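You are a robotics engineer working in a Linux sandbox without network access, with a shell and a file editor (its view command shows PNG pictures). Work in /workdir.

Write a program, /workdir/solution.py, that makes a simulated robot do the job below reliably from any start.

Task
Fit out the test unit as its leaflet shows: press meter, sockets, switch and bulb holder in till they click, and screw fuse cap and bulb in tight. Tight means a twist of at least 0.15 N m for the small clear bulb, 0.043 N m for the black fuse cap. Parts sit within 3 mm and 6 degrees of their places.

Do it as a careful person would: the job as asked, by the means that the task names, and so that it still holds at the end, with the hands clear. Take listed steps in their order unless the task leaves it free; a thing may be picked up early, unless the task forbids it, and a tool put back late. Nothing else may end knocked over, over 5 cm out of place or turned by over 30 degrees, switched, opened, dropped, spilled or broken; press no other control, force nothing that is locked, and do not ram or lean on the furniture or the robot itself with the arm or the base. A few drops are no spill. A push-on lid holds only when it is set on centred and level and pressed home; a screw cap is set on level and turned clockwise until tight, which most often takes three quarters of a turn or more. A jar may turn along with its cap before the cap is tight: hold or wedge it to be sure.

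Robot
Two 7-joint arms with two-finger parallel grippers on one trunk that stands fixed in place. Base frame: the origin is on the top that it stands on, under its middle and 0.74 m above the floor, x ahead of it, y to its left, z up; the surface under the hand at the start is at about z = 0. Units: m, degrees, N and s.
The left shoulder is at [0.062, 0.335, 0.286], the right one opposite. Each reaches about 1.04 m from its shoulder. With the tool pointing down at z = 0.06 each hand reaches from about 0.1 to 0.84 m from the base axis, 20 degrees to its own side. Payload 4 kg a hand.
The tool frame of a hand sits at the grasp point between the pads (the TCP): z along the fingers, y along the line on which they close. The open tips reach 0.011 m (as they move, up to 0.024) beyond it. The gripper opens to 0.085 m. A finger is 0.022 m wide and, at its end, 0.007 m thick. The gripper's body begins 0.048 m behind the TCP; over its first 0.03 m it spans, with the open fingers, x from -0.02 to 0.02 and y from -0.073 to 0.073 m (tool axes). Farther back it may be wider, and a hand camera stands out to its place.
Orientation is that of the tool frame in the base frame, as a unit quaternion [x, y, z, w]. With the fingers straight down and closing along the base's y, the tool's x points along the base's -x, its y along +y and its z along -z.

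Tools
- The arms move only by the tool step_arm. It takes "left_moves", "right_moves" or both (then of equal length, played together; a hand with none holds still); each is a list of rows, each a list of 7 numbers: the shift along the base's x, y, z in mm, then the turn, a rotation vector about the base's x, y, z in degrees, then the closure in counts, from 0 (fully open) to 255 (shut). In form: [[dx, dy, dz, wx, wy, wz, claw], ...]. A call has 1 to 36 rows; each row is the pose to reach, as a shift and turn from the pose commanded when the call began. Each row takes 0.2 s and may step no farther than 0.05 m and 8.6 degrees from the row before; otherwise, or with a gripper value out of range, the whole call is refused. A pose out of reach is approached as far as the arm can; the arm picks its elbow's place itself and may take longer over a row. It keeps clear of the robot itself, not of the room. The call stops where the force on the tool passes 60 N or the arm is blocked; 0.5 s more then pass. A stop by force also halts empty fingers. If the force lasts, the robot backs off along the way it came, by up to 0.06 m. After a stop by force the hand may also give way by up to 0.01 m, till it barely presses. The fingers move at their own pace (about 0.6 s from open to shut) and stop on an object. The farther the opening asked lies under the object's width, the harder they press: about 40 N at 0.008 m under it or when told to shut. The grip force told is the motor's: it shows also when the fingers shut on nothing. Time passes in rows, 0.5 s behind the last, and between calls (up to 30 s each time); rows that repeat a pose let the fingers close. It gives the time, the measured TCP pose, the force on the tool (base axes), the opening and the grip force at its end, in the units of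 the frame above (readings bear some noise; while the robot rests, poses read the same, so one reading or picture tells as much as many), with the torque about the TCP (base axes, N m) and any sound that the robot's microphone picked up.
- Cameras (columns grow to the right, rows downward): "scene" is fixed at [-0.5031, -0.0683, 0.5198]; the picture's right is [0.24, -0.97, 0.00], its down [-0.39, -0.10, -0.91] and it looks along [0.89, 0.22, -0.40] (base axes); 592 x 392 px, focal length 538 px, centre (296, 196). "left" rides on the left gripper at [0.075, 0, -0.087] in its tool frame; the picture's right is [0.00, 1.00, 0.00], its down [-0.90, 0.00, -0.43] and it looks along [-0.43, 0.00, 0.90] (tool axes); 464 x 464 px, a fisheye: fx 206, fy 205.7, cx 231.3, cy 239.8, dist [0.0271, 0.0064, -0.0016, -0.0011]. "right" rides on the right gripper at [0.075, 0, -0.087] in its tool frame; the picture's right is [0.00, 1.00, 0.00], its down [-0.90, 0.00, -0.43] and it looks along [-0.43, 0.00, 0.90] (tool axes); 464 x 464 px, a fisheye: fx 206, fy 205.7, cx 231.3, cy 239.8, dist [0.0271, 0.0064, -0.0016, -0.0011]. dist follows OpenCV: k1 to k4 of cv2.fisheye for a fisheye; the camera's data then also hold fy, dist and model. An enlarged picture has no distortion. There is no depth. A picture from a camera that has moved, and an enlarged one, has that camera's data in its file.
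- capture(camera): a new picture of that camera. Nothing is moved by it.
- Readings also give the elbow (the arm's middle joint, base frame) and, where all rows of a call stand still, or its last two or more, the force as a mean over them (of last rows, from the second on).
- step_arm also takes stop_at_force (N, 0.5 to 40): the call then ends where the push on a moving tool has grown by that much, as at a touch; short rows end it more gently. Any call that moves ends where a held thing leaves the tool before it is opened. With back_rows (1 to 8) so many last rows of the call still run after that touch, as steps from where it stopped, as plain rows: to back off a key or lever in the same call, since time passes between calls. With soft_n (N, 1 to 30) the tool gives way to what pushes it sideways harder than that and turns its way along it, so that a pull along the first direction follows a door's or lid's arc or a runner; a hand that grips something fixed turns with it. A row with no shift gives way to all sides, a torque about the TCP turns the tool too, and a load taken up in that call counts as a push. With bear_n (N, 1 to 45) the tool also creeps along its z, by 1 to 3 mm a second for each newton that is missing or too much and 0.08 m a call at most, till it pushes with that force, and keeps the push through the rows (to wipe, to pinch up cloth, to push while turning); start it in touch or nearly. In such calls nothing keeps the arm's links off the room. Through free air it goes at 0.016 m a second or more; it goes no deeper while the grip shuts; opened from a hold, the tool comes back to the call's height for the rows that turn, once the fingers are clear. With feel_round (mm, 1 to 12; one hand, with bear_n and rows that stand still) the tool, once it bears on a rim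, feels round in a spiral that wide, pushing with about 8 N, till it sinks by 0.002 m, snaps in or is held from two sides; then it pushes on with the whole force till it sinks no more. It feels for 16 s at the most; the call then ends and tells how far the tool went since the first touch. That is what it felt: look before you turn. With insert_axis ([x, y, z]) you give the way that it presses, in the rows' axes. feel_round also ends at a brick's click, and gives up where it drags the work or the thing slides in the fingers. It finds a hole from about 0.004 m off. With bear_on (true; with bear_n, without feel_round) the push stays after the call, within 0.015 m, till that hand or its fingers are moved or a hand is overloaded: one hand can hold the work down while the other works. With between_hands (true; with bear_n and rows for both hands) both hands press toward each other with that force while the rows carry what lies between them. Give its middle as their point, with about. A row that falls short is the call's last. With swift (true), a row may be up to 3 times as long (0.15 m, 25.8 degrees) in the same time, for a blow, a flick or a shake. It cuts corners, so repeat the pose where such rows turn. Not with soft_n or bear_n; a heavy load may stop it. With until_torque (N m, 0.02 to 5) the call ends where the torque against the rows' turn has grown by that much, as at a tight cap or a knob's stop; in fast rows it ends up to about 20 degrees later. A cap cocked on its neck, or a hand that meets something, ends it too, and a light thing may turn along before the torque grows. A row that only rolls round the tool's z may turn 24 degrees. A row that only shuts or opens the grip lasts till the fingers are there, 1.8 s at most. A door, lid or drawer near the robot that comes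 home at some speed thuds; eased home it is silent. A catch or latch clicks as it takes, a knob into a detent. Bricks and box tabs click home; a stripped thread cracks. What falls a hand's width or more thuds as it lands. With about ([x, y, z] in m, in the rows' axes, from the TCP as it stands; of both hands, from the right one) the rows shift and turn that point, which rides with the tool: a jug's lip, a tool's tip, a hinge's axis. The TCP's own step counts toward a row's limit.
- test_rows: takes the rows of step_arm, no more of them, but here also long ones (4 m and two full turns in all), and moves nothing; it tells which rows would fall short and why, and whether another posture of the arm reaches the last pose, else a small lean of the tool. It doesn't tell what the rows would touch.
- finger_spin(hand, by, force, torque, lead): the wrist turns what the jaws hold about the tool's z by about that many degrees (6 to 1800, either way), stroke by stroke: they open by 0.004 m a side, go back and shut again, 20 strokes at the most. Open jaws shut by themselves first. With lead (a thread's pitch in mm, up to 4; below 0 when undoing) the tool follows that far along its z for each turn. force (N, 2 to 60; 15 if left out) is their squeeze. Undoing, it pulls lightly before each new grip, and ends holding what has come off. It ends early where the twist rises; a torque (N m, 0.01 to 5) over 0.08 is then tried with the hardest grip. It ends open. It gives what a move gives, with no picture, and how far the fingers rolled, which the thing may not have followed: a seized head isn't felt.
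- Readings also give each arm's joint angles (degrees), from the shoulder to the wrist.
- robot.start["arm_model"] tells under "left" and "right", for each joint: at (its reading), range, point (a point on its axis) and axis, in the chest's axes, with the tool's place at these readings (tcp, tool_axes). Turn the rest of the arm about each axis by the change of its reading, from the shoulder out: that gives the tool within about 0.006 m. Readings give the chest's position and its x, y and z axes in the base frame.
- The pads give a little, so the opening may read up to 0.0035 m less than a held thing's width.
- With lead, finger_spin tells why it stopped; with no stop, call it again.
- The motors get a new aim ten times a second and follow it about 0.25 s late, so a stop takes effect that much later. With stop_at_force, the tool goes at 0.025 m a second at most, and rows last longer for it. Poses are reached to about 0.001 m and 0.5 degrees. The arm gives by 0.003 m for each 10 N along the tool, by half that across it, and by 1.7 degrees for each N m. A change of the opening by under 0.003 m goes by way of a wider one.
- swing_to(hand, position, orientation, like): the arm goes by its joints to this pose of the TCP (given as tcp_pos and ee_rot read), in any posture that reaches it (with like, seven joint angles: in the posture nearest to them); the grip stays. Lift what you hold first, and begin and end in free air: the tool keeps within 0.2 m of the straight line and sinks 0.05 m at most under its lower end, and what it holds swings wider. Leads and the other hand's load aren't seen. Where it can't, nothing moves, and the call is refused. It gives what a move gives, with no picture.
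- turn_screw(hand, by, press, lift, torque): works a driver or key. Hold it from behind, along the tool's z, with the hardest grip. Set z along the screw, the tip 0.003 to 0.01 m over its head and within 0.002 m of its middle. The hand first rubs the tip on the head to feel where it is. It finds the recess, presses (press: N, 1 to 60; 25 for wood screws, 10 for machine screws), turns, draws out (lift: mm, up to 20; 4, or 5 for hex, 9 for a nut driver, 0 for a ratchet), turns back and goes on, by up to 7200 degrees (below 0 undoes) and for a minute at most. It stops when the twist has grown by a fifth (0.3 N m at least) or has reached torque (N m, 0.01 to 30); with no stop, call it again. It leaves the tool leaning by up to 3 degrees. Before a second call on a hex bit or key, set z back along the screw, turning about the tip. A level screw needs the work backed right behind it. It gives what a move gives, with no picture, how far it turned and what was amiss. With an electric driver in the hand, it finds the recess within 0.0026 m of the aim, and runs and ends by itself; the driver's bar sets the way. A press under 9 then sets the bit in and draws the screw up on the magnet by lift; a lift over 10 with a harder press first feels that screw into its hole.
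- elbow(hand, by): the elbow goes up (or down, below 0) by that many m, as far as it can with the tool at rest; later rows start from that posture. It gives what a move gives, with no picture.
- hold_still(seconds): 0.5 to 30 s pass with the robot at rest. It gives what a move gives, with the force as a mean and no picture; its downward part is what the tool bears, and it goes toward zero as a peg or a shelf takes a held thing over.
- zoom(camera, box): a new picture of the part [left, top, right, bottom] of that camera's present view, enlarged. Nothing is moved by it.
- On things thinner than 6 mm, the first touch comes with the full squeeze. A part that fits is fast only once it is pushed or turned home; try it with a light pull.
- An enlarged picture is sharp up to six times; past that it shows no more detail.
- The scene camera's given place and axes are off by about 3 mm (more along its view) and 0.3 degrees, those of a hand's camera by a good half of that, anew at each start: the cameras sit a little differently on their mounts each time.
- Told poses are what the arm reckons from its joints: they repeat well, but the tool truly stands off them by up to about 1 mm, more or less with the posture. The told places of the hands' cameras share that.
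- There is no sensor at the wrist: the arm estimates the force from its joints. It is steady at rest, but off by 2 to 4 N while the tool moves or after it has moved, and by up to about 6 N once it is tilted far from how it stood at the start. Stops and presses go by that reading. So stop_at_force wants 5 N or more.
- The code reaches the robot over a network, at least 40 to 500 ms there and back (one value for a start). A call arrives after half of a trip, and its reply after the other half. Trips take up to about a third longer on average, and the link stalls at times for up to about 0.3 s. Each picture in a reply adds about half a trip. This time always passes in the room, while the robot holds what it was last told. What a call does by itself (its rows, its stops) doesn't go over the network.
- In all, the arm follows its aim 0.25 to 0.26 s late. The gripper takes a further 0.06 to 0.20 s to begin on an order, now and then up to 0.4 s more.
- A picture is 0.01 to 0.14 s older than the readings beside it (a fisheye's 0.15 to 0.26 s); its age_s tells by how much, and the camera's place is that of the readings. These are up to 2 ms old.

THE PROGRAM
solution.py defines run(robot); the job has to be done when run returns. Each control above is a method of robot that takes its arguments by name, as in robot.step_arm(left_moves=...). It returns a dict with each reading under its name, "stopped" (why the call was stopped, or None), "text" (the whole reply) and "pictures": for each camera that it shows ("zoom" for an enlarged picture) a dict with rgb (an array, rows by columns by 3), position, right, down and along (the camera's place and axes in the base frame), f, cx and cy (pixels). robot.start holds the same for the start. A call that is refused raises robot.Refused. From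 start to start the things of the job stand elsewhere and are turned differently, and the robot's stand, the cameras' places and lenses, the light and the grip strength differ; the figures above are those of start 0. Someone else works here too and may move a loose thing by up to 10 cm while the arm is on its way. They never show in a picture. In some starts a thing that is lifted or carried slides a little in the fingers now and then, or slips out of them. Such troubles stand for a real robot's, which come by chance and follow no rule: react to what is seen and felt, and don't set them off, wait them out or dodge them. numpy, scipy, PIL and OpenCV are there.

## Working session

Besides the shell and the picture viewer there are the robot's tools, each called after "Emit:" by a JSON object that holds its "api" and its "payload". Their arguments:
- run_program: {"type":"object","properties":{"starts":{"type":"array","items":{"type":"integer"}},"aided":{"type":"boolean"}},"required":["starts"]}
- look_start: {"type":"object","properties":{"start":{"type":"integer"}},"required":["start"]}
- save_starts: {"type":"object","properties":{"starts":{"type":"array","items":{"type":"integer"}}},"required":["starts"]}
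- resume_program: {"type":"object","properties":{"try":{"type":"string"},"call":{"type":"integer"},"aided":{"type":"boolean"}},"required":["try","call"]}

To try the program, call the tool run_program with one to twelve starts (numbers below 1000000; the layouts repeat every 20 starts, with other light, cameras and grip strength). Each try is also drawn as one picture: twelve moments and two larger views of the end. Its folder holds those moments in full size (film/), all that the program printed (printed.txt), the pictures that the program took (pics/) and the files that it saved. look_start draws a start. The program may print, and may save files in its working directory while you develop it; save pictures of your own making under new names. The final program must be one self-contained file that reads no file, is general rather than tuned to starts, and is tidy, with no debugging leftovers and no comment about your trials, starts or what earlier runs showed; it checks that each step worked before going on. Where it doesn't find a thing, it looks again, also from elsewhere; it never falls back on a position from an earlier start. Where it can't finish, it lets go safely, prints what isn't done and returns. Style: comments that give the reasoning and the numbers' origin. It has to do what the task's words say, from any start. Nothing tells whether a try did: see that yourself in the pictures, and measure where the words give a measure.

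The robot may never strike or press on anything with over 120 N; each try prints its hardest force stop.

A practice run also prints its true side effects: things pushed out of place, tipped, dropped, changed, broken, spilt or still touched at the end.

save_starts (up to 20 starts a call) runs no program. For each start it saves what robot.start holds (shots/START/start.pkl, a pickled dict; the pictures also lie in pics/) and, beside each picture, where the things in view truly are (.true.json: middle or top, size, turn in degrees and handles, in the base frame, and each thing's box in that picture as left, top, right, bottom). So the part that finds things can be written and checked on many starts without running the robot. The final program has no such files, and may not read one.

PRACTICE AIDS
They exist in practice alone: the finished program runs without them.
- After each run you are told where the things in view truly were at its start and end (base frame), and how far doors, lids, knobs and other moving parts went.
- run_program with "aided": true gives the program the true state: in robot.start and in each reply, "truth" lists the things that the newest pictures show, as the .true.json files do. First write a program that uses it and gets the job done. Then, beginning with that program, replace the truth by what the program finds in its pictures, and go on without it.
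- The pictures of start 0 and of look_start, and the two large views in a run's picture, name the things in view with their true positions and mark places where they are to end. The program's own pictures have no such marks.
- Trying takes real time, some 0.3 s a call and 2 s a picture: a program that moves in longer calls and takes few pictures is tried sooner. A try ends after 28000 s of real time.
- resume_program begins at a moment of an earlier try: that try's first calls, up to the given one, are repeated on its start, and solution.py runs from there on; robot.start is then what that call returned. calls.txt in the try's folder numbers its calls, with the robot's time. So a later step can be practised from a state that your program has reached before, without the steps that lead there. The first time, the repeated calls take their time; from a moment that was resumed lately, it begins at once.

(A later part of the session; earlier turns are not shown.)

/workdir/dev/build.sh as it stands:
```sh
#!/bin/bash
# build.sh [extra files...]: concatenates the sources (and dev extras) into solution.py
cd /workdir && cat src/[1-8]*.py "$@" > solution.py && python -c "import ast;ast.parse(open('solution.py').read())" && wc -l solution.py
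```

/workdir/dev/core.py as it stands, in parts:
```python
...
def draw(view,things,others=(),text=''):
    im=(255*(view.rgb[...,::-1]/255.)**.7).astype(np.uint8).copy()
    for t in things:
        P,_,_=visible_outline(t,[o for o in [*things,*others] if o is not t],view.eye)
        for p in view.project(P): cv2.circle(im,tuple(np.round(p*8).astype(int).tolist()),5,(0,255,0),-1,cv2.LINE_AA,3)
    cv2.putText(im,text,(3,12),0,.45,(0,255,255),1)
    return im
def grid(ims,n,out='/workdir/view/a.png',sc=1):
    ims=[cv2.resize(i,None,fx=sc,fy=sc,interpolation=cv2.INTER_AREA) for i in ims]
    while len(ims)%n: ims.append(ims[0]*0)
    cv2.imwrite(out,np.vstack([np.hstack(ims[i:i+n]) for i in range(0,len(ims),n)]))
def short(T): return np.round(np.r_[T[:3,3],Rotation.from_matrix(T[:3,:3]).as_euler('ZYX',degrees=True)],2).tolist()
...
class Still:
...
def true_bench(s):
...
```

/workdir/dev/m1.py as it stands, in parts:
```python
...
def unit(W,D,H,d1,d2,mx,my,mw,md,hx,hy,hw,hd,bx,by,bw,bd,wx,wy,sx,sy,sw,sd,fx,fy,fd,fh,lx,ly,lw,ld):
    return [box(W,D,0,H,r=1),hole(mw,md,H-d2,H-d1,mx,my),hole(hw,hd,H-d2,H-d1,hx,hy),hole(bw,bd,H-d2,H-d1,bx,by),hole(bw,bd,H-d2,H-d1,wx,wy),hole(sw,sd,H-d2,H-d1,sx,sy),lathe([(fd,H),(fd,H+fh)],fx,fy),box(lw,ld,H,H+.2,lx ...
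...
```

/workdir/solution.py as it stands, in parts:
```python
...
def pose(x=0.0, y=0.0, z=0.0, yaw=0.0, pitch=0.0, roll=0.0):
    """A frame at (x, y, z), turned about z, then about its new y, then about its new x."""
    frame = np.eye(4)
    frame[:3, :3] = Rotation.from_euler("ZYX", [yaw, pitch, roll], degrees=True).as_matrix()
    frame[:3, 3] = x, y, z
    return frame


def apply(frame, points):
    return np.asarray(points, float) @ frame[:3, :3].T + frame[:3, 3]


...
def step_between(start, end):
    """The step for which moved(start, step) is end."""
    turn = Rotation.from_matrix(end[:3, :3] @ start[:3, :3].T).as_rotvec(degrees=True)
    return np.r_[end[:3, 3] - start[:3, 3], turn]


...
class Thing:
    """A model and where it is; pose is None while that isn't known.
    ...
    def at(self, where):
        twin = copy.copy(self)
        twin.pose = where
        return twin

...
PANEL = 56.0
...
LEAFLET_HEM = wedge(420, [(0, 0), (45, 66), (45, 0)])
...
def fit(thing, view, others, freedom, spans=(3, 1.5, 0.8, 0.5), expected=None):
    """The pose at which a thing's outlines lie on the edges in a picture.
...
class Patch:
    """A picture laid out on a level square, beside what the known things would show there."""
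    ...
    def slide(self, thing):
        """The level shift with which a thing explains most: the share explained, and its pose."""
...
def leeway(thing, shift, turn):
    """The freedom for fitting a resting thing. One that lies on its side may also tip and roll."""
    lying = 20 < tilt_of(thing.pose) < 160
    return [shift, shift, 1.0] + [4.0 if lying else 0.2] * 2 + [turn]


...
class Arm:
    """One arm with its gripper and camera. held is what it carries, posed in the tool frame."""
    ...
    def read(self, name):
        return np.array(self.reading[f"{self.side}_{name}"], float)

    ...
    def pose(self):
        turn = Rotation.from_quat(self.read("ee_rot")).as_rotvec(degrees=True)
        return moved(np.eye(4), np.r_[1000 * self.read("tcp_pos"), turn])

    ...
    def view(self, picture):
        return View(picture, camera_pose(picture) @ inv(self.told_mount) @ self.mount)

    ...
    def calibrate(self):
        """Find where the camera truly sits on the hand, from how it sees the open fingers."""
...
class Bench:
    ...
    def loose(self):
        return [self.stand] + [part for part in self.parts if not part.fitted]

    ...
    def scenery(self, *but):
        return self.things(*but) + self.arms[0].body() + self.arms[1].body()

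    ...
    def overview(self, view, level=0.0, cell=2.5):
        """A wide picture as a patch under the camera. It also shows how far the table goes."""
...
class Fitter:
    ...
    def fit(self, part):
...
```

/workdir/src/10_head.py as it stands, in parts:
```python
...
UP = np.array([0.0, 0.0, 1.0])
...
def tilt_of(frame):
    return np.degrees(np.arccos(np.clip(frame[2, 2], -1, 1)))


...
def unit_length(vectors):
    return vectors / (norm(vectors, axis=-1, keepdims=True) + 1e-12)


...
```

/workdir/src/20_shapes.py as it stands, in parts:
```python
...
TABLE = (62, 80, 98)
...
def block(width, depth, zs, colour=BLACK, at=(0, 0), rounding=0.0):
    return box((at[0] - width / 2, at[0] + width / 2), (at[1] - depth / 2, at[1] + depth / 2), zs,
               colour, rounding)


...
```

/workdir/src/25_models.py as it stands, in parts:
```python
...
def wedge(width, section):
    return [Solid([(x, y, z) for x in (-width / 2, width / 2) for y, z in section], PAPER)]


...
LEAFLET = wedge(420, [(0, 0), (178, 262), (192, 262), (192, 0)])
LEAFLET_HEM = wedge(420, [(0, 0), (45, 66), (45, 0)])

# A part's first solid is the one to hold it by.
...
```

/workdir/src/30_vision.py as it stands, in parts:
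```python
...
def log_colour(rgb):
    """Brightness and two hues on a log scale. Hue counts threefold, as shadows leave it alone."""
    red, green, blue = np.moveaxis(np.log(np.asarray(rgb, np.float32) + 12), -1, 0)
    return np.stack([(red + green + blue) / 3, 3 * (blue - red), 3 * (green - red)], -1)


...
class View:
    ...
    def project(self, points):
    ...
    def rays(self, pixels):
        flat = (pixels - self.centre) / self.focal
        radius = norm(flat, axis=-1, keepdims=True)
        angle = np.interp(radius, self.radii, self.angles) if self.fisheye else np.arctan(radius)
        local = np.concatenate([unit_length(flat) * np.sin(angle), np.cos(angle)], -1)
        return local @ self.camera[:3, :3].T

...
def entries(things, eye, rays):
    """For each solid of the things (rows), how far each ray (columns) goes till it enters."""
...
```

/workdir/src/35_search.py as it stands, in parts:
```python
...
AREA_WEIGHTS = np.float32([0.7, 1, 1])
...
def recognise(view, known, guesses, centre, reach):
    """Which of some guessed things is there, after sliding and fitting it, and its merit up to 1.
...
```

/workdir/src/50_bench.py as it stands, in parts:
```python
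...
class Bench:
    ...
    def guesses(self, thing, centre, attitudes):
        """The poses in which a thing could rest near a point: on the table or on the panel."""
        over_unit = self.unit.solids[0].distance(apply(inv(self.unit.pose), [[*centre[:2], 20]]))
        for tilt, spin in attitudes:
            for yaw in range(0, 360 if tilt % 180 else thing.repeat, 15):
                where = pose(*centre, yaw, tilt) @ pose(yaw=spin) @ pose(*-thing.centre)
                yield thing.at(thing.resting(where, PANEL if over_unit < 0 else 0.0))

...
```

```bash
cd /workdir
cat > dev/data.py <<'EOF'
exec(open('/workdir/dev/core.py').read())
import os,re
def calls(d):
    f=open(d+'/calls.pkl','rb')
    while True:
        try: yield pickle.load(f)
        except Exception: return
class One:
    Refused=Still.Refused
    def zoom(s,**k): return s.r
    def capture(s,**k): return s.r
RUNS=sorted(glob.glob('/workdir/runs/01[23]_start*'),key=lambda d:int(d.split('start')[-1]))
def shots(d):
    """yields (tag, bench with true poses, arm, view)"""
    s=int(d.split('start')[-1]); b=true_bench(s); o=One()
    tags=['cal left','cal right','wide','unit']+['far '+t.name for t in b.loose()]+[x+t.name for t in b.parts for x in ('near ','wide ')]
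    if s==34: b.parts[5].pose=b.parts[5].pose@pose(yaw=-75)
    for name,k,r in calls(d):
        if name=='start': o.start=r; b.arms=[Arm(o,'right'),Arm(o,'left')]
        elif 'left_tcp_pos' in r:
            for a in b.arms: a.reading=r
        else:
            b.arm=a=b.arms[k['camera']=='left']; o.r=r; tag=tags.pop(0)
            if tag.startswith('cal'): a.calibrate()
            yield tag,b,a,a.view(list(r['pictures'].values())[0])
EOF
grep -h -E "mount|SETB|None|False|finger" runs/013_*/log.txt | grep -v mount; cat > /tmp/t4.py <<'EOF'
exec(open('/workdir/dev/data.py').read())
ims=[]
for d in RUNS:
    for tag,b,a,v in shots(d):
        if tag=='wide':
            U,L=b.unit.pose,b.leaflet.pose
            for t in [b.unit,b.leaflet,b.wall,*b.loose()]: t.pose=None
            t0=time.process_time(); wide=v; patch=b.overview(v,PANEL,4.0)
            res=sorted([patch.slide(b.unit.at(pose(*v.eye[:2],0,yaw))) for yaw in range(0,360,5)],key=lambda e:-e[0])
            second=[x[0] for x in res if norm(step_between(x[1],res[0][1]))>60][0]
            b.unit.pose=res[0][1]
        if tag=='unit':
            w,sh=fit(b.unit,v,b.scenery(b.unit),leeway(b.unit,8,3),(10,8,4,.8,.5)); b.unit.pose=w
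            hem, behind = Thing("leaflet", LEAFLET_HEM), w @ pose(y=150)
            patch = Patch(wide, b.scenery(), behind[:3, 3], 380, 4.0)
            patch.valid &= abs(apply(inv(behind), patch.points)[..., 1] - 30) < 130
            share,hem.pose=max((patch.slide(hem.at(behind @ pose(yaw=yaw))) for yaw in range(-20, 21, 2)),key=lambda e:e[0])
            f=fit(hem, wide, b.scenery(), [20, 20, 0, 0, 0, 3], (16, 10, 6, 4))
            print(d[-2:],'unit %.2f %.2f'%(res[0][0],second),step_between(U,w)[[0,1,2,5]],'%.2f'%sh,'hem %.2f'%share,short(inv(L)@hem.pose)[:4],short(inv(L)@f[0])[:4],'%.2f'%f[1],'cpu %.1f'%(time.process_time()-t0),short(inv(U)@L)[:4])
            ims.append(draw(wide,[b.unit,hem.at(f[0])],text=d[-2:])); break
grid(ims[::2][:6],3)
EOF
export OMP_NUM_THREADS=1; python /tmp/t4.py
```

```text
20 unit 0.77 0.67 [ 1.87 -1.57 -0.14  0.1 ] 0.92 hem 0.66 [-96.22, 127.89, 0.05, -0.9] [-87.17, 130.77, 0.05, 0.34] 0.15 cpu 2.5 [41.41, 128.06, 0.0, 1.0]
21 unit 0.79 0.66 [ 0.98  0.68 -0.09 -0.02] 0.94 hem 0.71 [-35.2, 82.98, -0.0, -0.02] [-37.35, 87.49, -0.0, 0.8] 0.30 cpu 2.4 [0.14, 157.75, 0.0, -0.0]
22 unit 0.79 0.67 [-1.97  2.59 -0.5   0.2 ] 0.94 hem 0.73 [0.89, -1.97, -0.51, 0.2] [-1.49, -0.61, -0.51, 0.2] 0.81 cpu 2.1 [0.0, 158.0, 0.0, 0.0]
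23 unit 0.78 0.66 [-1.96  0.72  0.53 -0.09] 0.91 hem 0.66 [74.73, 107.85, 0.65, -1.09] [75.82, 110.2, 0.65, -1.51] 0.26 cpu 2.4 [-15.16, 140.79, 0.0, 1.0]
24 unit 0.78 0.65 [ 0.87 -3.21 -0.26 -0.08] 0.93 hem 0.70 [-20.9, 85.65, -0.18, -0.08] [-21.01, 85.68, -0.18, -0.33] 0.40 cpu 2.5 [0.14, 157.75, 0.0, -0.0]
25 unit 0.80 0.67 [-0.95  3.75 -0.31  0.15] 0.95 hem 0.75 [58.71, 91.95, -0.27, -3.85] [52.51, 86.74, -0.27, -3.07] 0.24 cpu 2.4 [55.7, 141.23, 0.0, 4.0]
26 unit 0.77 0.66 [ 4.16 -0.94 -0.28 -0.06] 0.94 hem 0.72 [-54.42, 86.83, -0.16, 0.94] [-55.61, 90.87, -0.16, 0.22] 0.30 cpu 2.1 [-5.78, 156.35, 0.0, -1.0]
27 unit 0.75 0.64 [ 1.87 -2.14  0.19  0.27] 0.91 hem 0.68 [115.81, 143.96, 0.42, 5.27] [140.99, 149.87, 0.42, 4.73] 0.34 cpu 2.4 [-37.93, 121.34, 0.0, -5.0]
28 unit 0.78 0.67 [ 2.7   0.57 -0.58 -0.14] 0.93 hem 0.72 [6.01, 3.86, -0.58, 1.86] [1.24, 3.55, -0.58, 0.15] 0.62 cpu 2.5 [-10.35, 117.06, 0.0, -2.0]
33 unit 0.80 0.67 [-2.99 -1.4  -0.63  0.09] 0.94 hem 0.69 [60.67, 93.31, -0.51, -0.91] [55.92, 82.61, -0.51, 0.14] 0.18 cpu 2.3 [-5.26, 145.03, 0.0, 1.0]
34 unit 0.78 0.65 [ 4.81  1.82 -0.75  0.01] 0.91 hem 0.70 [-27.49, 84.87, -0.62, 0.01] [-27.21, 90.62, -0.62, 1.18] 0.38 cpu 2.5 [0.14, 157.75, 0.0, -0.0]
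35 unit 0.79 0.65 [-0.14 -2.82  0.22  0.06] 0.94 hem 0.72 [-42.02, 93.82, 0.3, 1.06] [-35.72, 85.51, 0.3, 1.4] 0.35 cpu 2.4 [-2.95, 147.86, 0.0, -1.0]
36 unit 0.80 0.67 [-1.72 -3.82 -0.59  0.17] 0.96 hem 0.70 [37.2, 93.61, -0.46, -2.83] [45.93, 85.4, -0.46, -1.31] 0.23 cpu 2.2 [-85.35, 146.57, 0.0, 3.0]
37 unit 0.78 0.67 [3.16 2.35 0.02 0.14] 0.91 hem 0.70 [-29.86, 86.16, 0.02, 0.14] [-26.53, 83.11, 0.02, -0.17] 0.42 cpu 2.7 [0.14, 157.75, 0.0, -0.0]
38 unit 0.77 0.66 [-1.54 -0.13 -0.    0.08] 0.93 hem 0.66 [78.61, 104.4, 0.12, 0.08] [82.08, 113.9, 0.12, -0.32] 0.22 cpu 2.5 [-4.1, 146.43, 0.0, -0.0]
39 unit 0.79 0.66 [ 2.5  -1.55 -0.74  0.13] 0.95 hem 0.71 [-37.2, 94.17, -0.57, 1.13] [-34.23, 89.83, -0.57, 1.29] 0.45 cpu 2.6 [14.73, 151.4, 0.0, -1.0]
```

View /workdir/view/a.png

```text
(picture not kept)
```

```bash
cd /workdir && cat > /tmp/t5.py <<'EOF'
exec(open('/workdir/dev/data.py').read())
for d in RUNS:
    A=[];y=[];N=[]
    for tag,b,a,v in shots(d):
        if a.side=='right' and (tag.startswith(('far','near')) or tag=='unit'):
            t=b.unit if tag=='unit' else [t for t in b.loose() if t.name==tag.split(' ',1)[1]][0]
            if tilt_of(t.pose)>5 or t.name=='bulb': continue
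            w,sh=fit(t,v,b.scenery(t),[5,5,.01,.01,.01,3],(6,5,4,2,1,.5))
            if sh<.7: continue
            e=(w-t.pose)[:3,3]; H=a.pose
            # measured - true = rot x (P-tip) + shift, projected along the ray onto the table
            ray=unit_length(t.middle-v.eye); Pm=np.eye(3)-np.outer(ray,UP)/ray[2]
            r=t.middle-apply(H,[0,0,0])
            J=np.c_[np.stack([np.radians(np.cross(H[:3,i],r)) for i in range(3)],1),np.eye(3)]
            A.append((Pm@J)[:2]); y.append(e[:2]); N.append(tag)
    A=np.vstack(A);y=np.concatenate(y); P=np.diag([0,0,0,.3,.3,.3])**2
    x=np.linalg.solve(A.T@A+P,A.T@y)
    print(d[-2:],len(N),'rot',x[:3],'shift',x[3:],'rms before %.2f after %.2f'%(y.std(),(y-A@x).std()),'mount',step_between(b.arms[0].told_mount,b.arms[0].mount)[:3], [round(b.arms[0].lens[k],1) for k in ('f','fy','cx','cy')])
EOF
export OMP_NUM_THREADS=1; time python /tmp/t5.py
```

```text
20 10 rot [-0.07  0.07 -0.1 ] shift [ 1.23 -0.79 -0.26] rms before 1.82 after 1.22 mount [ 1.49 -0.26  0.19] [206.0, 205.7, 231.3, 239.8]
21 12 rot [0.31 0.04 0.11] shift [ 2.56 -0.54 -0.03] rms before 0.83 after 0.45 mount [ 0.46 -2.43 -0.39] [206.0, 205.7, 231.3, 239.8]
22 11 rot [ 0.14 -0.2  -0.19] shift [0.1  2.98 0.45] rms before 2.31 after 0.39 mount [ 0.78 -1.97 -3.7 ] [206.0, 205.7, 231.3, 239.8]
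23 11 rot [ 0.45 -0.17  0.22] shift [-0.05  0.39  0.06] rms before 2.32 after 1.00 mount [-1.43 -0.57 -1.79] [206.0, 205.7, 231.3, 239.8]
24 12 rot [-0.32 -0.29 -0.07] shift [ 0.13 -0.78  0.42] rms before 1.87 after 0.38 mount [-0.41  1.39  0.35] [206.0, 205.7, 231.3, 239.8]
25 12 rot [ 0.3   0.28 -0.1 ] shift [-0.13  1.52 -0.32] rms before 2.45 after 0.39 mount [-0.31 -0.28  0.57] [206.0, 205.7, 231.3, 239.8]
26 12 rot [-0.36  0.4   0.03] shift [ 1.07 -1.16 -0.18] rms before 2.79 after 0.47 mount [-1.11  2.33  3.16] [206.0, 205.7, 231.3, 239.8]
27 12 rot [-0.15 -0.08 -0.27] shift [ 1.53 -0.7  -0.23] rms before 2.02 after 0.75 mount [ 2.53  0.18 -4.18] [206.0, 205.7, 231.3, 239.8]
28 11 rot [-0.12  0.17  0.09] shift [1.6  0.36 0.15] rms before 1.15 after 0.30 mount [ 2.51 -0.9  -1.61] [206.0, 205.7, 231.3, 239.8]
33 10 rot [ 0.01 -0.35 -0.05] shift [-1.9  -0.46 -0.05] rms before 1.29 after 0.62 mount [-1.6   0.56 -2.49] [206.0, 205.7, 231.3, 239.8]
34 10 rot [-0.12  0.5   0.07] shift [ 1.87 -0.4   0.09] rms before 2.10 after 0.73 mount [1.76 0.76 1.96] [206.0, 205.7, 231.3, 239.8]
35 11 rot [-0.11 -0.17 -0.12] shift [ 0.41 -1.12  1.17] rms before 1.24 after 0.38 mount [-1.37  2.24  0.01] [206.0, 205.7, 231.3, 239.8]
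36 11 rot [-0.11 -0.33 -0.14] shift [-1.32 -2.45 -0.36] rms before 1.56 after 0.86 mount [-0.51  2.16  0.07] [206.0, 205.7, 231.3, 239.8]
37 12 rot [ 0.03  0.4  -0.09] shift [1.35 0.19 0.28] rms before 1.10 after 0.55 mount [ 4.16  0.04 -2.33] [206.0, 205.7, 231.3, 239.8]
38 11 rot [ 0.1  -0.27 -0.16] shift [-0.3   1.26 -0.1 ] rms before 1.31 after 0.56 mount [ 1.54  0.63 -2.64] [206.0, 205.7, 231.3, 239.8]
39 13 rot [-0.23  0.23 -0.16] shift [ 0.22 -1.49 -0.4 ] rms before 2.05 after 0.64 mount [-0.38  2.84  0.29] [206.0, 205.7, 231.3, 239.8]
real	0m16.628s
user	0m16.056s
sys	0m0.312s
```

```bash
cd /workdir && python - <<'EOF'
s=open('src/25_models.py').read()
s=s.replace('''LEAFLET_HEM = wedge(420, [(0, 0), (45, 66), (45, 0)])
''','''# It is recognised by its hem, with bare table before it.
LEAFLET_HEM = wedge(420, [(0, 0), (45, 66), (45, 0)]) + [block(480, 60, (0, 0.05), TABLE)]
''')
open('src/25_models.py','w').write(s)
s=open('src/50_bench.py').read()
s=s.replace('''        patch.valid &= abs(apply(inv(behind), patch.points)[..., 1] - 30) < 130
''','')
open('src/50_bench.py','w').write(s)
EOF
sed -i '/patch.valid &=/d' /tmp/t4.py
export OMP_NUM_THREADS=1; python /tmp/t4.py | sed 's/unit.*hem/hem/'
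```

```text
20 hem 0.60 [3.41, 1.68, 0.05, 1.1] [-2.72, 1.68, 0.05, 0.15] 0.54 cpu 1.6 [41.41, 128.06, 0.0, 1.0]
21 hem 0.63 [-4.09, 0.96, -0.0, -0.02] [-3.46, 1.0, -0.0, -0.04] 0.60 cpu 1.5 [0.14, 157.75, 0.0, -0.0]
22 hem 0.67 [0.89, -1.97, -0.51, 0.2] [-1.45, -0.67, -0.51, 0.19] 0.80 cpu 1.4 [0.0, 158.0, 0.0, 0.0]
23 hem 0.61 [2.11, -1.21, 0.65, 0.91] [3.62, -2.8, 0.65, -0.06] 0.56 cpu 1.5 [-15.16, 140.79, 0.0, 1.0]
24 hem 0.63 [4.56, 3.62, -0.18, -0.08] [0.32, 3.72, -0.18, 0.08] 0.66 cpu 1.7 [0.14, 157.75, 0.0, -0.0]
25 hem 0.67 [-11.55, 4.64, -0.27, -1.85] [-9.3, 0.8, -0.27, -0.31] 0.63 cpu 1.5 [55.7, 141.23, 0.0, 4.0]
26 hem 0.63 [-4.91, 5.65, -0.16, -1.06] [-7.05, 4.54, -0.16, -0.39] 0.64 cpu 1.9 [-5.78, 156.35, 0.0, -1.0]
27 hem 0.56 [-22.44, 4.1, 0.42, -0.73] [-5.1, 1.9, 0.42, 0.64] 0.56 cpu 1.5 [-37.93, 121.34, 0.0, -5.0]
28 hem 0.63 [9.73, 11.99, -0.58, 3.86] [1.32, 3.42, -0.58, 0.26] 0.59 cpu 1.4 [-10.35, 117.06, 0.0, -2.0]
33 hem 0.64 [-3.23, -1.76, -0.51, -0.91] [1.6, -1.18, -0.51, 0.1] 0.57 cpu 1.5 [-5.26, 145.03, 0.0, 1.0]
34 hem 0.62 [-2.03, 2.85, -0.62, 0.01] [-6.57, 1.9, -0.62, -0.53] 0.55 cpu 1.5 [0.14, 157.75, 0.0, -0.0]
35 hem 0.61 [10.46, 4.22, 0.3, 1.06] [-0.0, 2.37, 0.3, 0.46] 0.62 cpu 1.5 [-2.95, 147.86, 0.0, -1.0]
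36 hem 0.66 [-4.41, 2.32, -0.46, -0.83] [5.84, 1.93, -0.46, -0.2] 0.66 cpu 1.5 [-85.35, 146.57, 0.0, 3.0]
37 hem 0.62 [-7.23, 1.31, 0.02, 0.14] [-6.01, 1.17, 0.02, 0.1] 0.65 cpu 1.5 [0.14, 157.75, 0.0, -0.0]
38 hem 0.61 [-0.59, -3.08, 0.12, 0.08] [1.5, -2.03, 0.12, 0.25] 0.54 cpu 1.5 [-4.1, 146.43, 0.0, -0.0]
39 hem 0.63 [-1.69, 4.26, -0.57, -0.87] [-4.34, 3.28, -0.57, -0.54] 0.59 cpu 1.5 [14.73, 151.4, 0.0, -1.0]
```

```bash
cd /workdir && cat > dev/t_rec.py <<'EOF'
exec(open('/workdir/dev/data.py').read())
from multiprocessing import Pool
kind=sys.argv[1]
def one(d):
    out=[]
    for tag,b,a,v in shots(d):
        if not tag.startswith(kind): continue
        t=[t for t in b.loose() if t.name==tag.split(' ',1)[1]][0]; t0=time.process_time()
        known=b.scenery(t) if kind=='near' else b.scenery(*b.loose())
        res=[]
        for up in (True,False):
            g=[g for x in b.loose() for g in b.guesses(x,t.middle,[(0,0)] if up else x.fallen)]
            res.append(recognise(v,known,g,t.middle,t.radius+30)); res[-1]+=(time.process_time()-t0,)
        m,f,_=max(res,key=lambda e:e[0])
        e=step_between(t.pose,f.pose); dy=(e[5]+t.repeat/2)%t.repeat-t.repeat/2 if t.repeat>15 else 0
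        ok=f.name==t.name and norm(f.middle-t.middle)<7 and abs(tilt_of(f.pose)-tilt_of(t.pose))<8 and (abs(dy)<4 or kind=='far' and t.name=='bulb holder')
        out.append((ok,t.name,m,res[0][0]-res[1][0],dy,res[0][2],res[1][2],f'{d[-2:]} {t.name}: up {res[0][1].name} {res[0][0]:.2f} fallen {res[1][1].name} {tilt_of(res[1][1].pose):.0f} {res[1][0]:.2f} dyaw {dy:.0f} d {norm(f.middle-t.middle):.1f}',None if ok and m>.7 else draw(v,[f],known,f'{d[-2:]} {t.name} {m:.2f}')))
    return out
with Pool(2) as p: R=sum(p.map(one,RUNS[::int(sys.argv[2]) if len(sys.argv)>2 else 1]),[])
for n in dict.fromkeys(r[1] for r in R):
    x=[r for r in R if r[1]==n]; g=np.array([r[2:7] for r in x if r[0]])
    print(n,len(g),'/',len(x),*(['merit min/med %.2f %.2f'%(g[:,0].min(),np.median(g[:,0])),'lead %.2f %.2f'%(g[:,1].min(),np.median(g[:,1])),'yaw rms %.1f'%g[:,2].std(),'cpu',g[:,3:].mean(0)] if len(g) else []))
for r in [r for r in R if not r[0]][:25]: print(r[7])
ims=[r[8] for r in sorted(R,key=lambda r:r[0]) if r[8] is not None][:20]
if ims: grid(ims,5,sc=.6)
EOF
export OMP_NUM_THREADS=1 OPENBLAS_NUM_THREADS=1; time python dev/t_rec.py far 2
```

```text
stand 8 / 8 merit min/med 0.91 0.92 lead 0.29 0.41 yaw rms 0.2 cpu [0.44 2.25]
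meter 7 / 8 merit min/med 0.67 0.70 lead 0.10 0.23 yaw rms 0.5 cpu [0.51 2.51]
black socket 4 / 8 merit min/med 0.70 0.71 lead 0.05 0.06 yaw rms 0.2 cpu [0.59 2.79]
white socket 5 / 8 merit min/med 0.75 0.76 lead 0.01 0.03 yaw rms 0.3 cpu [0.63 2.81]
switch 6 / 8 merit min/med 0.80 0.84 lead 0.11 0.23 yaw rms 0.5 cpu [0.49 2.5 ]
fuse cap 8 / 8 merit min/med 0.74 0.81 lead 0.17 0.19 yaw rms 0.0 cpu [0.44 2.42]
bulb holder 7 / 8 merit min/med 0.79 0.85 lead 0.11 0.17 yaw rms 1.2 cpu [0.65 2.85]
bulb 8 / 8 merit min/med 0.76 0.81 lead 0.19 0.24 yaw rms 0.0 cpu [0.54 2.43]
20 black socket: up black socket 0.58 fallen black socket 89 0.60 dyaw -66 d 4.7
20 white socket: up white socket 0.73 fallen bulb holder 92 0.73 dyaw -37 d 7.3
22 black socket: up black socket 0.64 fallen black socket 74 0.64 dyaw 37 d 7.3
26 black socket: up black socket 0.64 fallen black socket 82 0.73 dyaw 9 d 7.3
26 switch: up fuse cap 0.40 fallen switch 180 0.47 dyaw -0 d 3.1
34 switch: up switch 0.57 fallen fuse cap 75 0.61 dyaw -46 d 24.9
34 bulb holder: up bulb holder 0.77 fallen bulb 79 0.70 dyaw -6 d 7.9
36 black socket: up switch 0.45 fallen fuse cap 75 0.56 dyaw 70 d 9.8
36 white socket: up white socket 0.70 fallen bulb holder 99 0.75 dyaw -63 d 5.1
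38 meter: up meter 0.47 fallen fuse cap 75 0.49 dyaw 8 d 16.7
38 white socket: up white socket 0.68 fallen bulb holder 95 0.70 dyaw -68 d 5.1
real	1m26.573s
user	2m47.181s
sys	0m2.618s
```

View /workdir/view/a.png

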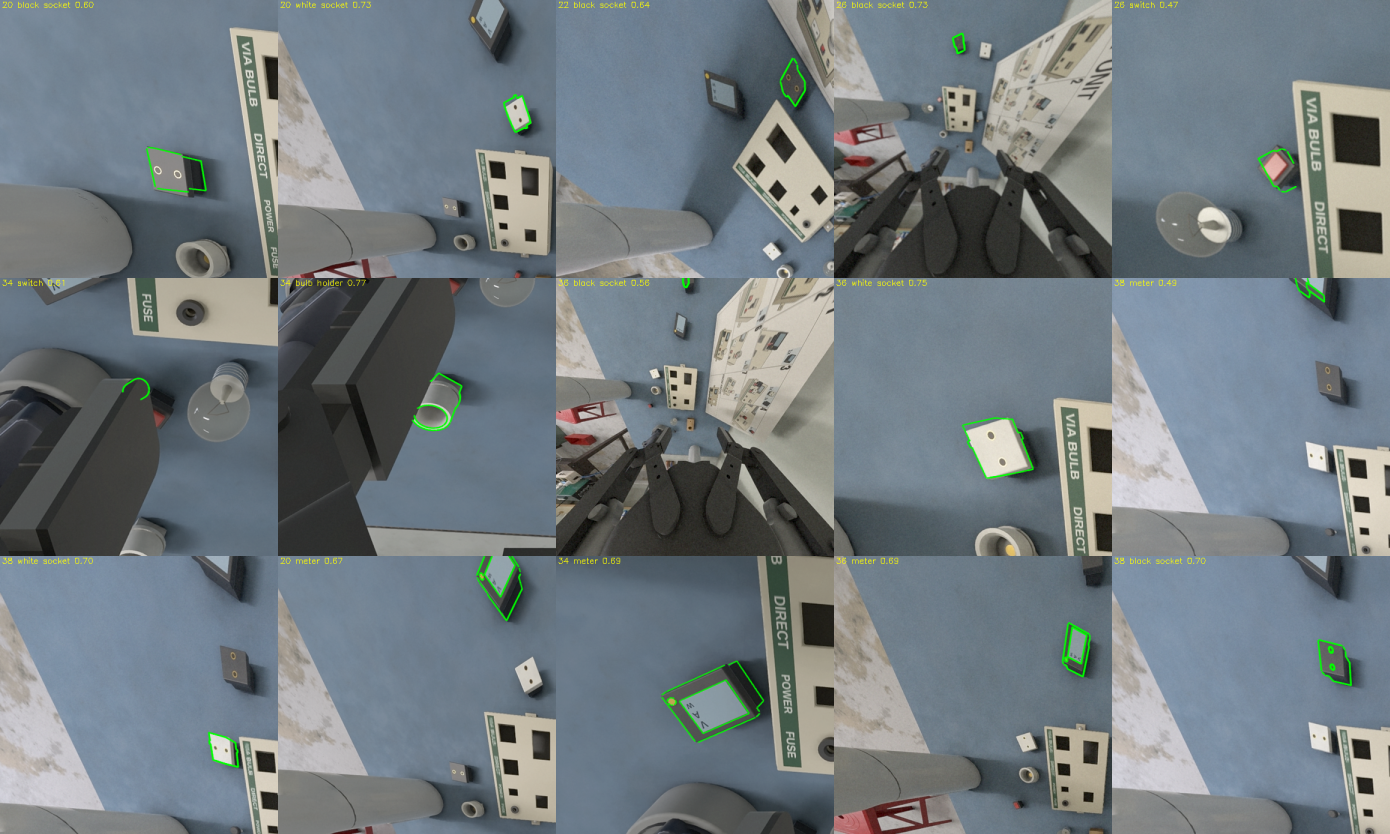

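```bash
cd /workdir && cat > /tmp/t6.py <<'EOF'
exec(open('/workdir/dev/data.py').read())
ims=[]
for d in RUNS[0::3]:
    for tag,b,a,v in shots(d):
        if tag.startswith('near'):
            t=[t for t in b.loose() if t.name==tag.split(' ',1)[1]][0]
            c=v.project(t.middle); k=v.focal[0]*t.radius*1.15/((t.middle-v.eye)@v.camera[:3,2])
            ims.append(cv2.resize(cv2.getRectSubPix(v.rgb[...,::-1].astype(np.uint8),(int(2*k),)*2,tuple(c)),(200,200)))
grid(ims,7)
EOF
export OMP_NUM_THREADS=1 OPENBLAS_NUM_THREADS=1; python dev/t_rec.py near 2; python /tmp/t6.py
```

```text
meter 8 / 8 merit min/med 0.63 0.73 lead 0.09 0.23 yaw rms 0.4 cpu [0.54 2.9 ]
black socket 8 / 8 merit min/med 0.57 0.74 lead 0.08 0.14 yaw rms 0.5 cpu [0.7  3.35]
white socket 8 / 8 merit min/med 0.76 0.78 lead 0.15 0.20 yaw rms 0.3 cpu [0.66 3.31]
switch 8 / 8 merit min/med 0.50 0.84 lead 0.04 0.27 yaw rms 0.5 cpu [0.56 3.07]
fuse cap 7 / 8 merit min/med 0.61 0.77 lead 0.07 0.11 yaw rms 0.0 cpu [0.5  3.01]
bulb holder 8 / 8 merit min/med 0.84 0.87 lead 0.15 0.17 yaw rms 0.5 cpu [0.73 3.43]
bulb 8 / 8 merit min/med 0.73 0.79 lead 0.12 0.20 yaw rms 0.0 cpu [0.64 2.95]
28 fuse cap: up fuse cap 0.52 fallen fuse cap 71 0.54 dyaw 0 d 29.1
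```

View /workdir/view/a.png

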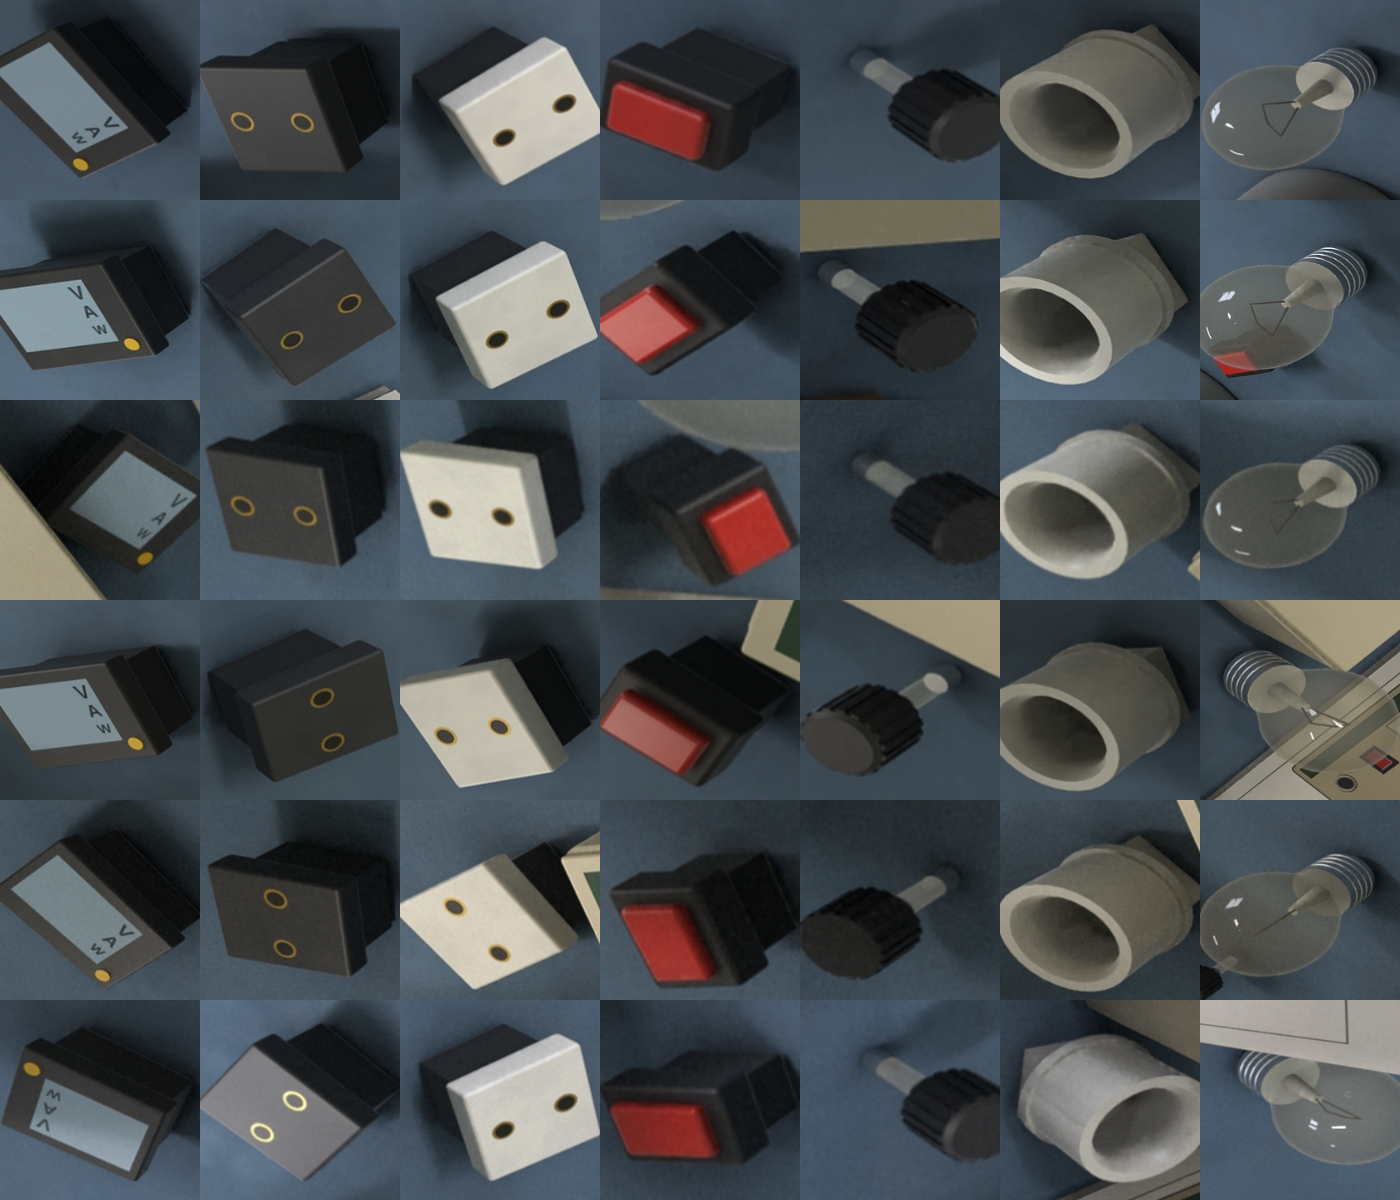

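```bash
cd /workdir && cat > /tmp/t7.py <<'EOF'
# colour statistics per solid, split by top / side
exec(open('/workdir/dev/data.py').read())
AREA_WEIGHTS[:]=1
S={}
for d in RUNS:
    for tag,b,a,v in shots(d):
        if not tag.startswith(('near','far','unit')): continue
        t=b.unit if tag=='unit' else [t for t in b.loose() if t.name==tag.split(' ',1)[1]][0]
        if tilt_of(t.pose)>5: continue
        known=b.scenery(t); w,sh=fit(t,v,known,leeway(t,4,3),(6,4,2,1,.5))
        if sh<.6: continue
        p=Patch(v,known,t.middle,t.radius+30,max(.7,t.radius/100)); T=t.at(w)
        R=entries([T],p.eye,p.rays.reshape(-1,3)).reshape(-1,*p.rays.shape[:2]); first=R.argmin(0); depth=R.min(0); cov=np.isfinite(depth); first[~cov]=-1
        P=p.rays*np.where(cov,depth,0)[...,None]; nz=abs(unit_length(np.cross(*np.gradient(P,axis=(0,1))))[...,2])
        for k in range(len(t.solids)):
            m=(first==k)&p.valid&(depth<p.depth)
            if minimum_filter(m,3).sum()>3: m=minimum_filter(m,3)
            for nm,mm in (('top',nz>.8),('side',nz<.3)):
                if (m&mm).sum()>3: S.setdefault((t.name,k,t.solids[k].colour,nm),[]).append(p.seen[m&mm].mean(0))
        m=maximum_filter(cov,15)&~maximum_filter(cov,5)&p.valid&(p.heights<1)
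        if m.sum()>20: S.setdefault(('table',0,TABLE,'near'),[]).extend(p.seen[m][::20])
for k,x in sorted(S.items()):
    x=np.array(x); m=np.median(x,0); r=m[0]-(m[1]+m[2])/9; rgb=np.exp([r,r+m[2]/3,r+m[1]/3])-12
    if len(x)>5: print(*k,len(x),rgb.round(),'off',m-log_colour(k[2]),'sd',x.std(0))
x=np.array(S[('table',0,TABLE,'near')]); print(np.corrcoef(x.T))
EOF
export OMP_NUM_THREADS=1 OPENBLAS_NUM_THREADS=1; python /tmp/t7.py
```

```text
black socket 0 (36, 37, 40) side 31 [24. 28. 32.] off [-0.21  0.4   0.28] sd [0.22 0.11 0.06]
black socket 0 (36, 37, 40) top 31 [60. 64. 66.] off [ 0.42 -0.    0.07] sd [0.19 0.04 0.02]
black socket 1 (36, 37, 40) side 31 [14. 18. 22.] off [-0.5   0.55  0.37] sd [0.22 0.11 0.06]
black socket 2 (165, 125, 40) top 30 [120. 109.  75.] off [0.03 2.44 0.51] sd [0.28 0.43 0.15]
black socket 3 (165, 125, 40) top 30 [117. 106.  73.] off [0.01 2.41 0.51] sd [0.28 0.43 0.15]
black socket 4 (36, 37, 40) top 30 [50. 50. 48.] off [ 0.21 -0.32 -0.03] sd [0.25 0.41 0.13]
black socket 5 (36, 37, 40) top 29 [52. 52. 50.] off [ 0.24 -0.31 -0.02] sd [0.26 0.42 0.12]
bulb 0 (98, 100, 98) side 29 [ 95. 102. 102.] off [0.01 0.18 0.12] sd [0.15 0.06 0.03]
bulb 0 (98, 100, 98) top 29 [ 91. 100. 102.] off [-0.01  0.3   0.19] sd [0.15 0.17 0.1 ]
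bulb 1 (105, 112, 120) side 26 [64. 74. 83.] off [-0.38  0.32  0.22] sd [0.18 0.11 0.07]
bulb 2 (135, 132, 115) side 9 [ 99. 107. 112.] off [-0.16  0.77  0.28] sd [0.14 0.04 0.02]
bulb 3 (98, 100, 98) side 24 [122. 127. 124.] off [0.21 0.04 0.05] sd [0.17 0.04 0.02]
bulb holder 0 (175, 174, 166) side 32 [ 94. 100.  98.] off [-0.52  0.26  0.17] sd [0.18 0.07 0.03]
bulb holder 0 (175, 174, 166) top 32 [180. 187. 185.] off [0.06 0.21 0.12] sd [0.08 0.03 0.01]
bulb holder 1 (175, 174, 166) side 32 [80. 85. 84.] off [-0.66  0.27  0.17] sd [0.2  0.07 0.02]
bulb holder 1 (175, 174, 166) top 32 [88. 92. 89.] off [-0.59  0.18  0.13] sd [0.21 0.04 0.02]
bulb holder 2 (175, 174, 166) side 31 [60. 65. 66.] off [-0.89  0.36  0.2 ] sd [0.21 0.11 0.04]
bulb holder 3 (125, 124, 118) top 32 [78. 81. 78.] off [-0.39  0.15  0.12] sd [0.13 0.1  0.02]
fuse cap 0 (36, 37, 40) side 32 [22. 25. 28.] off [-0.29  0.25  0.21] sd [0.16 0.1  0.05]
fuse cap 0 (36, 37, 40) top 32 [49. 52. 54.] off [0.25 0.02 0.09] sd [0.15 0.04 0.02]
fuse cap 1 (105, 112, 120) side 30 [80. 91. 97.] off [-0.2   0.13  0.14] sd [0.24 0.15 0.07]
meter 0 (36, 37, 40) side 28 [21. 24. 27.] off [-0.32  0.34  0.25] sd [0.17 0.12 0.06]
meter 0 (36, 37, 40) top 29 [46. 49. 51.] off [0.2  0.01 0.09] sd [0.14 0.04 0.02]
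meter 1 (36, 37, 40) side 27 [13. 17. 20.] off [-0.55  0.47  0.31] sd [0.2  0.14 0.06]
meter 2 (125, 145, 155) top 28 [105. 127. 143.] off [-0.12  0.26  0.12] sd [0.08 0.06 0.03]
meter 3 (165, 125, 40) top 27 [168. 142.  50.] off [0.1  0.46 0.31] sd [0.09 0.51 0.04]
stand 0 (145, 105, 65) side 16 [55. 46. 33.] off [-0.7   0.91  0.47] sd [0.1  0.09 0.03]
stand 0 (145, 105, 65) top 16 [129. 105.  73.] off [-0.    0.64  0.34] sd [0.03 0.03 0.01]
stand 1 (70, 48, 28) top 16 [38. 28. 17.] off [-0.41  0.53  0.3 ] sd [0.07 0.07 0.03]
stand 2 (40, 28, 18) top 16 [23. 16.  9.] off [-0.37  0.18  0.15] sd [0.19 0.42 0.15]
switch 0 (36, 37, 40) side 27 [24. 28. 32.] off [-0.22  0.36  0.26] sd [0.15 0.12 0.06]
switch 0 (36, 37, 40) top 28 [43. 43. 45.] off [ 0.12 -0.11 -0.03] sd [0.11 0.04 0.03]
switch 1 (36, 37, 40) side 25 [16. 20. 24.] off [-0.43  0.46  0.34] sd [0.19 0.09 0.05]
switch 2 (165, 45, 40) side 22 [100.  33.  31.] off [-0.3   0.76  0.66] sd [0.2  0.38 0.33]
switch 2 (165, 45, 40) top 28 [148.  48.  45.] off [0.01 0.58 0.44] sd [0.19 0.77 0.71]
table 0 (62, 80, 98) near 23286 [57. 74. 90.] off [-0.07 -0.02 -0.01] sd [0.31 0.13 0.07]
unit 0 (188, 178, 152) side 9 [117. 117. 106.] off [-0.39  0.35  0.16] sd [0.14 0.07 0.02]
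unit 0 (188, 178, 152) top 16 [167. 167. 151.] off [-0.06  0.31  0.15] sd [0.09 0.02 0.  ]
unit 1 (36, 37, 40) top 16 [26. 27. 25.] off [-0.27 -0.35 -0.02] sd [0.09 0.08 0.02]
unit 2 (36, 37, 40) top 16 [18. 18. 15.] off [-0.55 -0.54 -0.07] sd [0.09 0.05 0.02]
unit 3 (36, 37, 40) top 16 [17. 17. 14.] off [-0.57 -0.51 -0.05] sd [0.08 0.07 0.03]
unit 4 (36, 37, 40) top 16 [18. 18. 15.] off [-0.55 -0.51 -0.04] sd [0.08 0.04 0.01]
unit 5 (36, 37, 40) top 16 [15. 15. 12.] off [-0.65 -0.61 -0.08] sd [0.09 0.08 0.03]
unit 6 (36, 37, 40) top 16 [40. 41. 41.] off [ 0.06 -0.17  0.03] sd [0.12 0.03 0.02]
unit 7 (50, 82, 60) top 16 [73. 94. 83.] off [ 0.24 -0.11 -0.58] sd [0.1  0.04 0.05]
unit 8 (188, 178, 152) top 16 [125. 126. 117.] off [-0.31  0.42  0.17] sd [0.12 0.02 0.01]
white socket 0 (175, 174, 166) side 30 [91. 97. 98.] off [-0.53  0.34  0.17] sd [0.19 0.09 0.04]
white socket 0 (175, 174, 166) top 30 [172. 178. 176.] off [0.02 0.21 0.11] sd [0.07 0.03 0.01]
white socket 1 (36, 37, 40) side 30 [13. 17. 20.] off [-0.55  0.46  0.34] sd [0.24 0.12 0.06]
white socket 2 (165, 125, 40) top 28 [143. 134. 102.] off [0.24 2.75 0.58] sd [0.19 0.34 0.12]
white socket 3 (165, 125, 40) top 28 [145. 136. 104.] off [0.25 2.76 0.58] sd [0.18 0.33 0.11]
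white socket 4 (36, 37, 40) top 28 [50. 50. 49.] off [ 0.22 -0.3  -0.02] sd [0.27 0.29 0.1 ]
white socket 5 (36, 37, 40) top 28 [48. 49. 47.] off [ 0.19 -0.31 -0.02] sd [0.28 0.31 0.11]
[[1.   0.37 0.03]
 [0.37 1.   0.81]
 [0.03 0.81 1.  ]]
```

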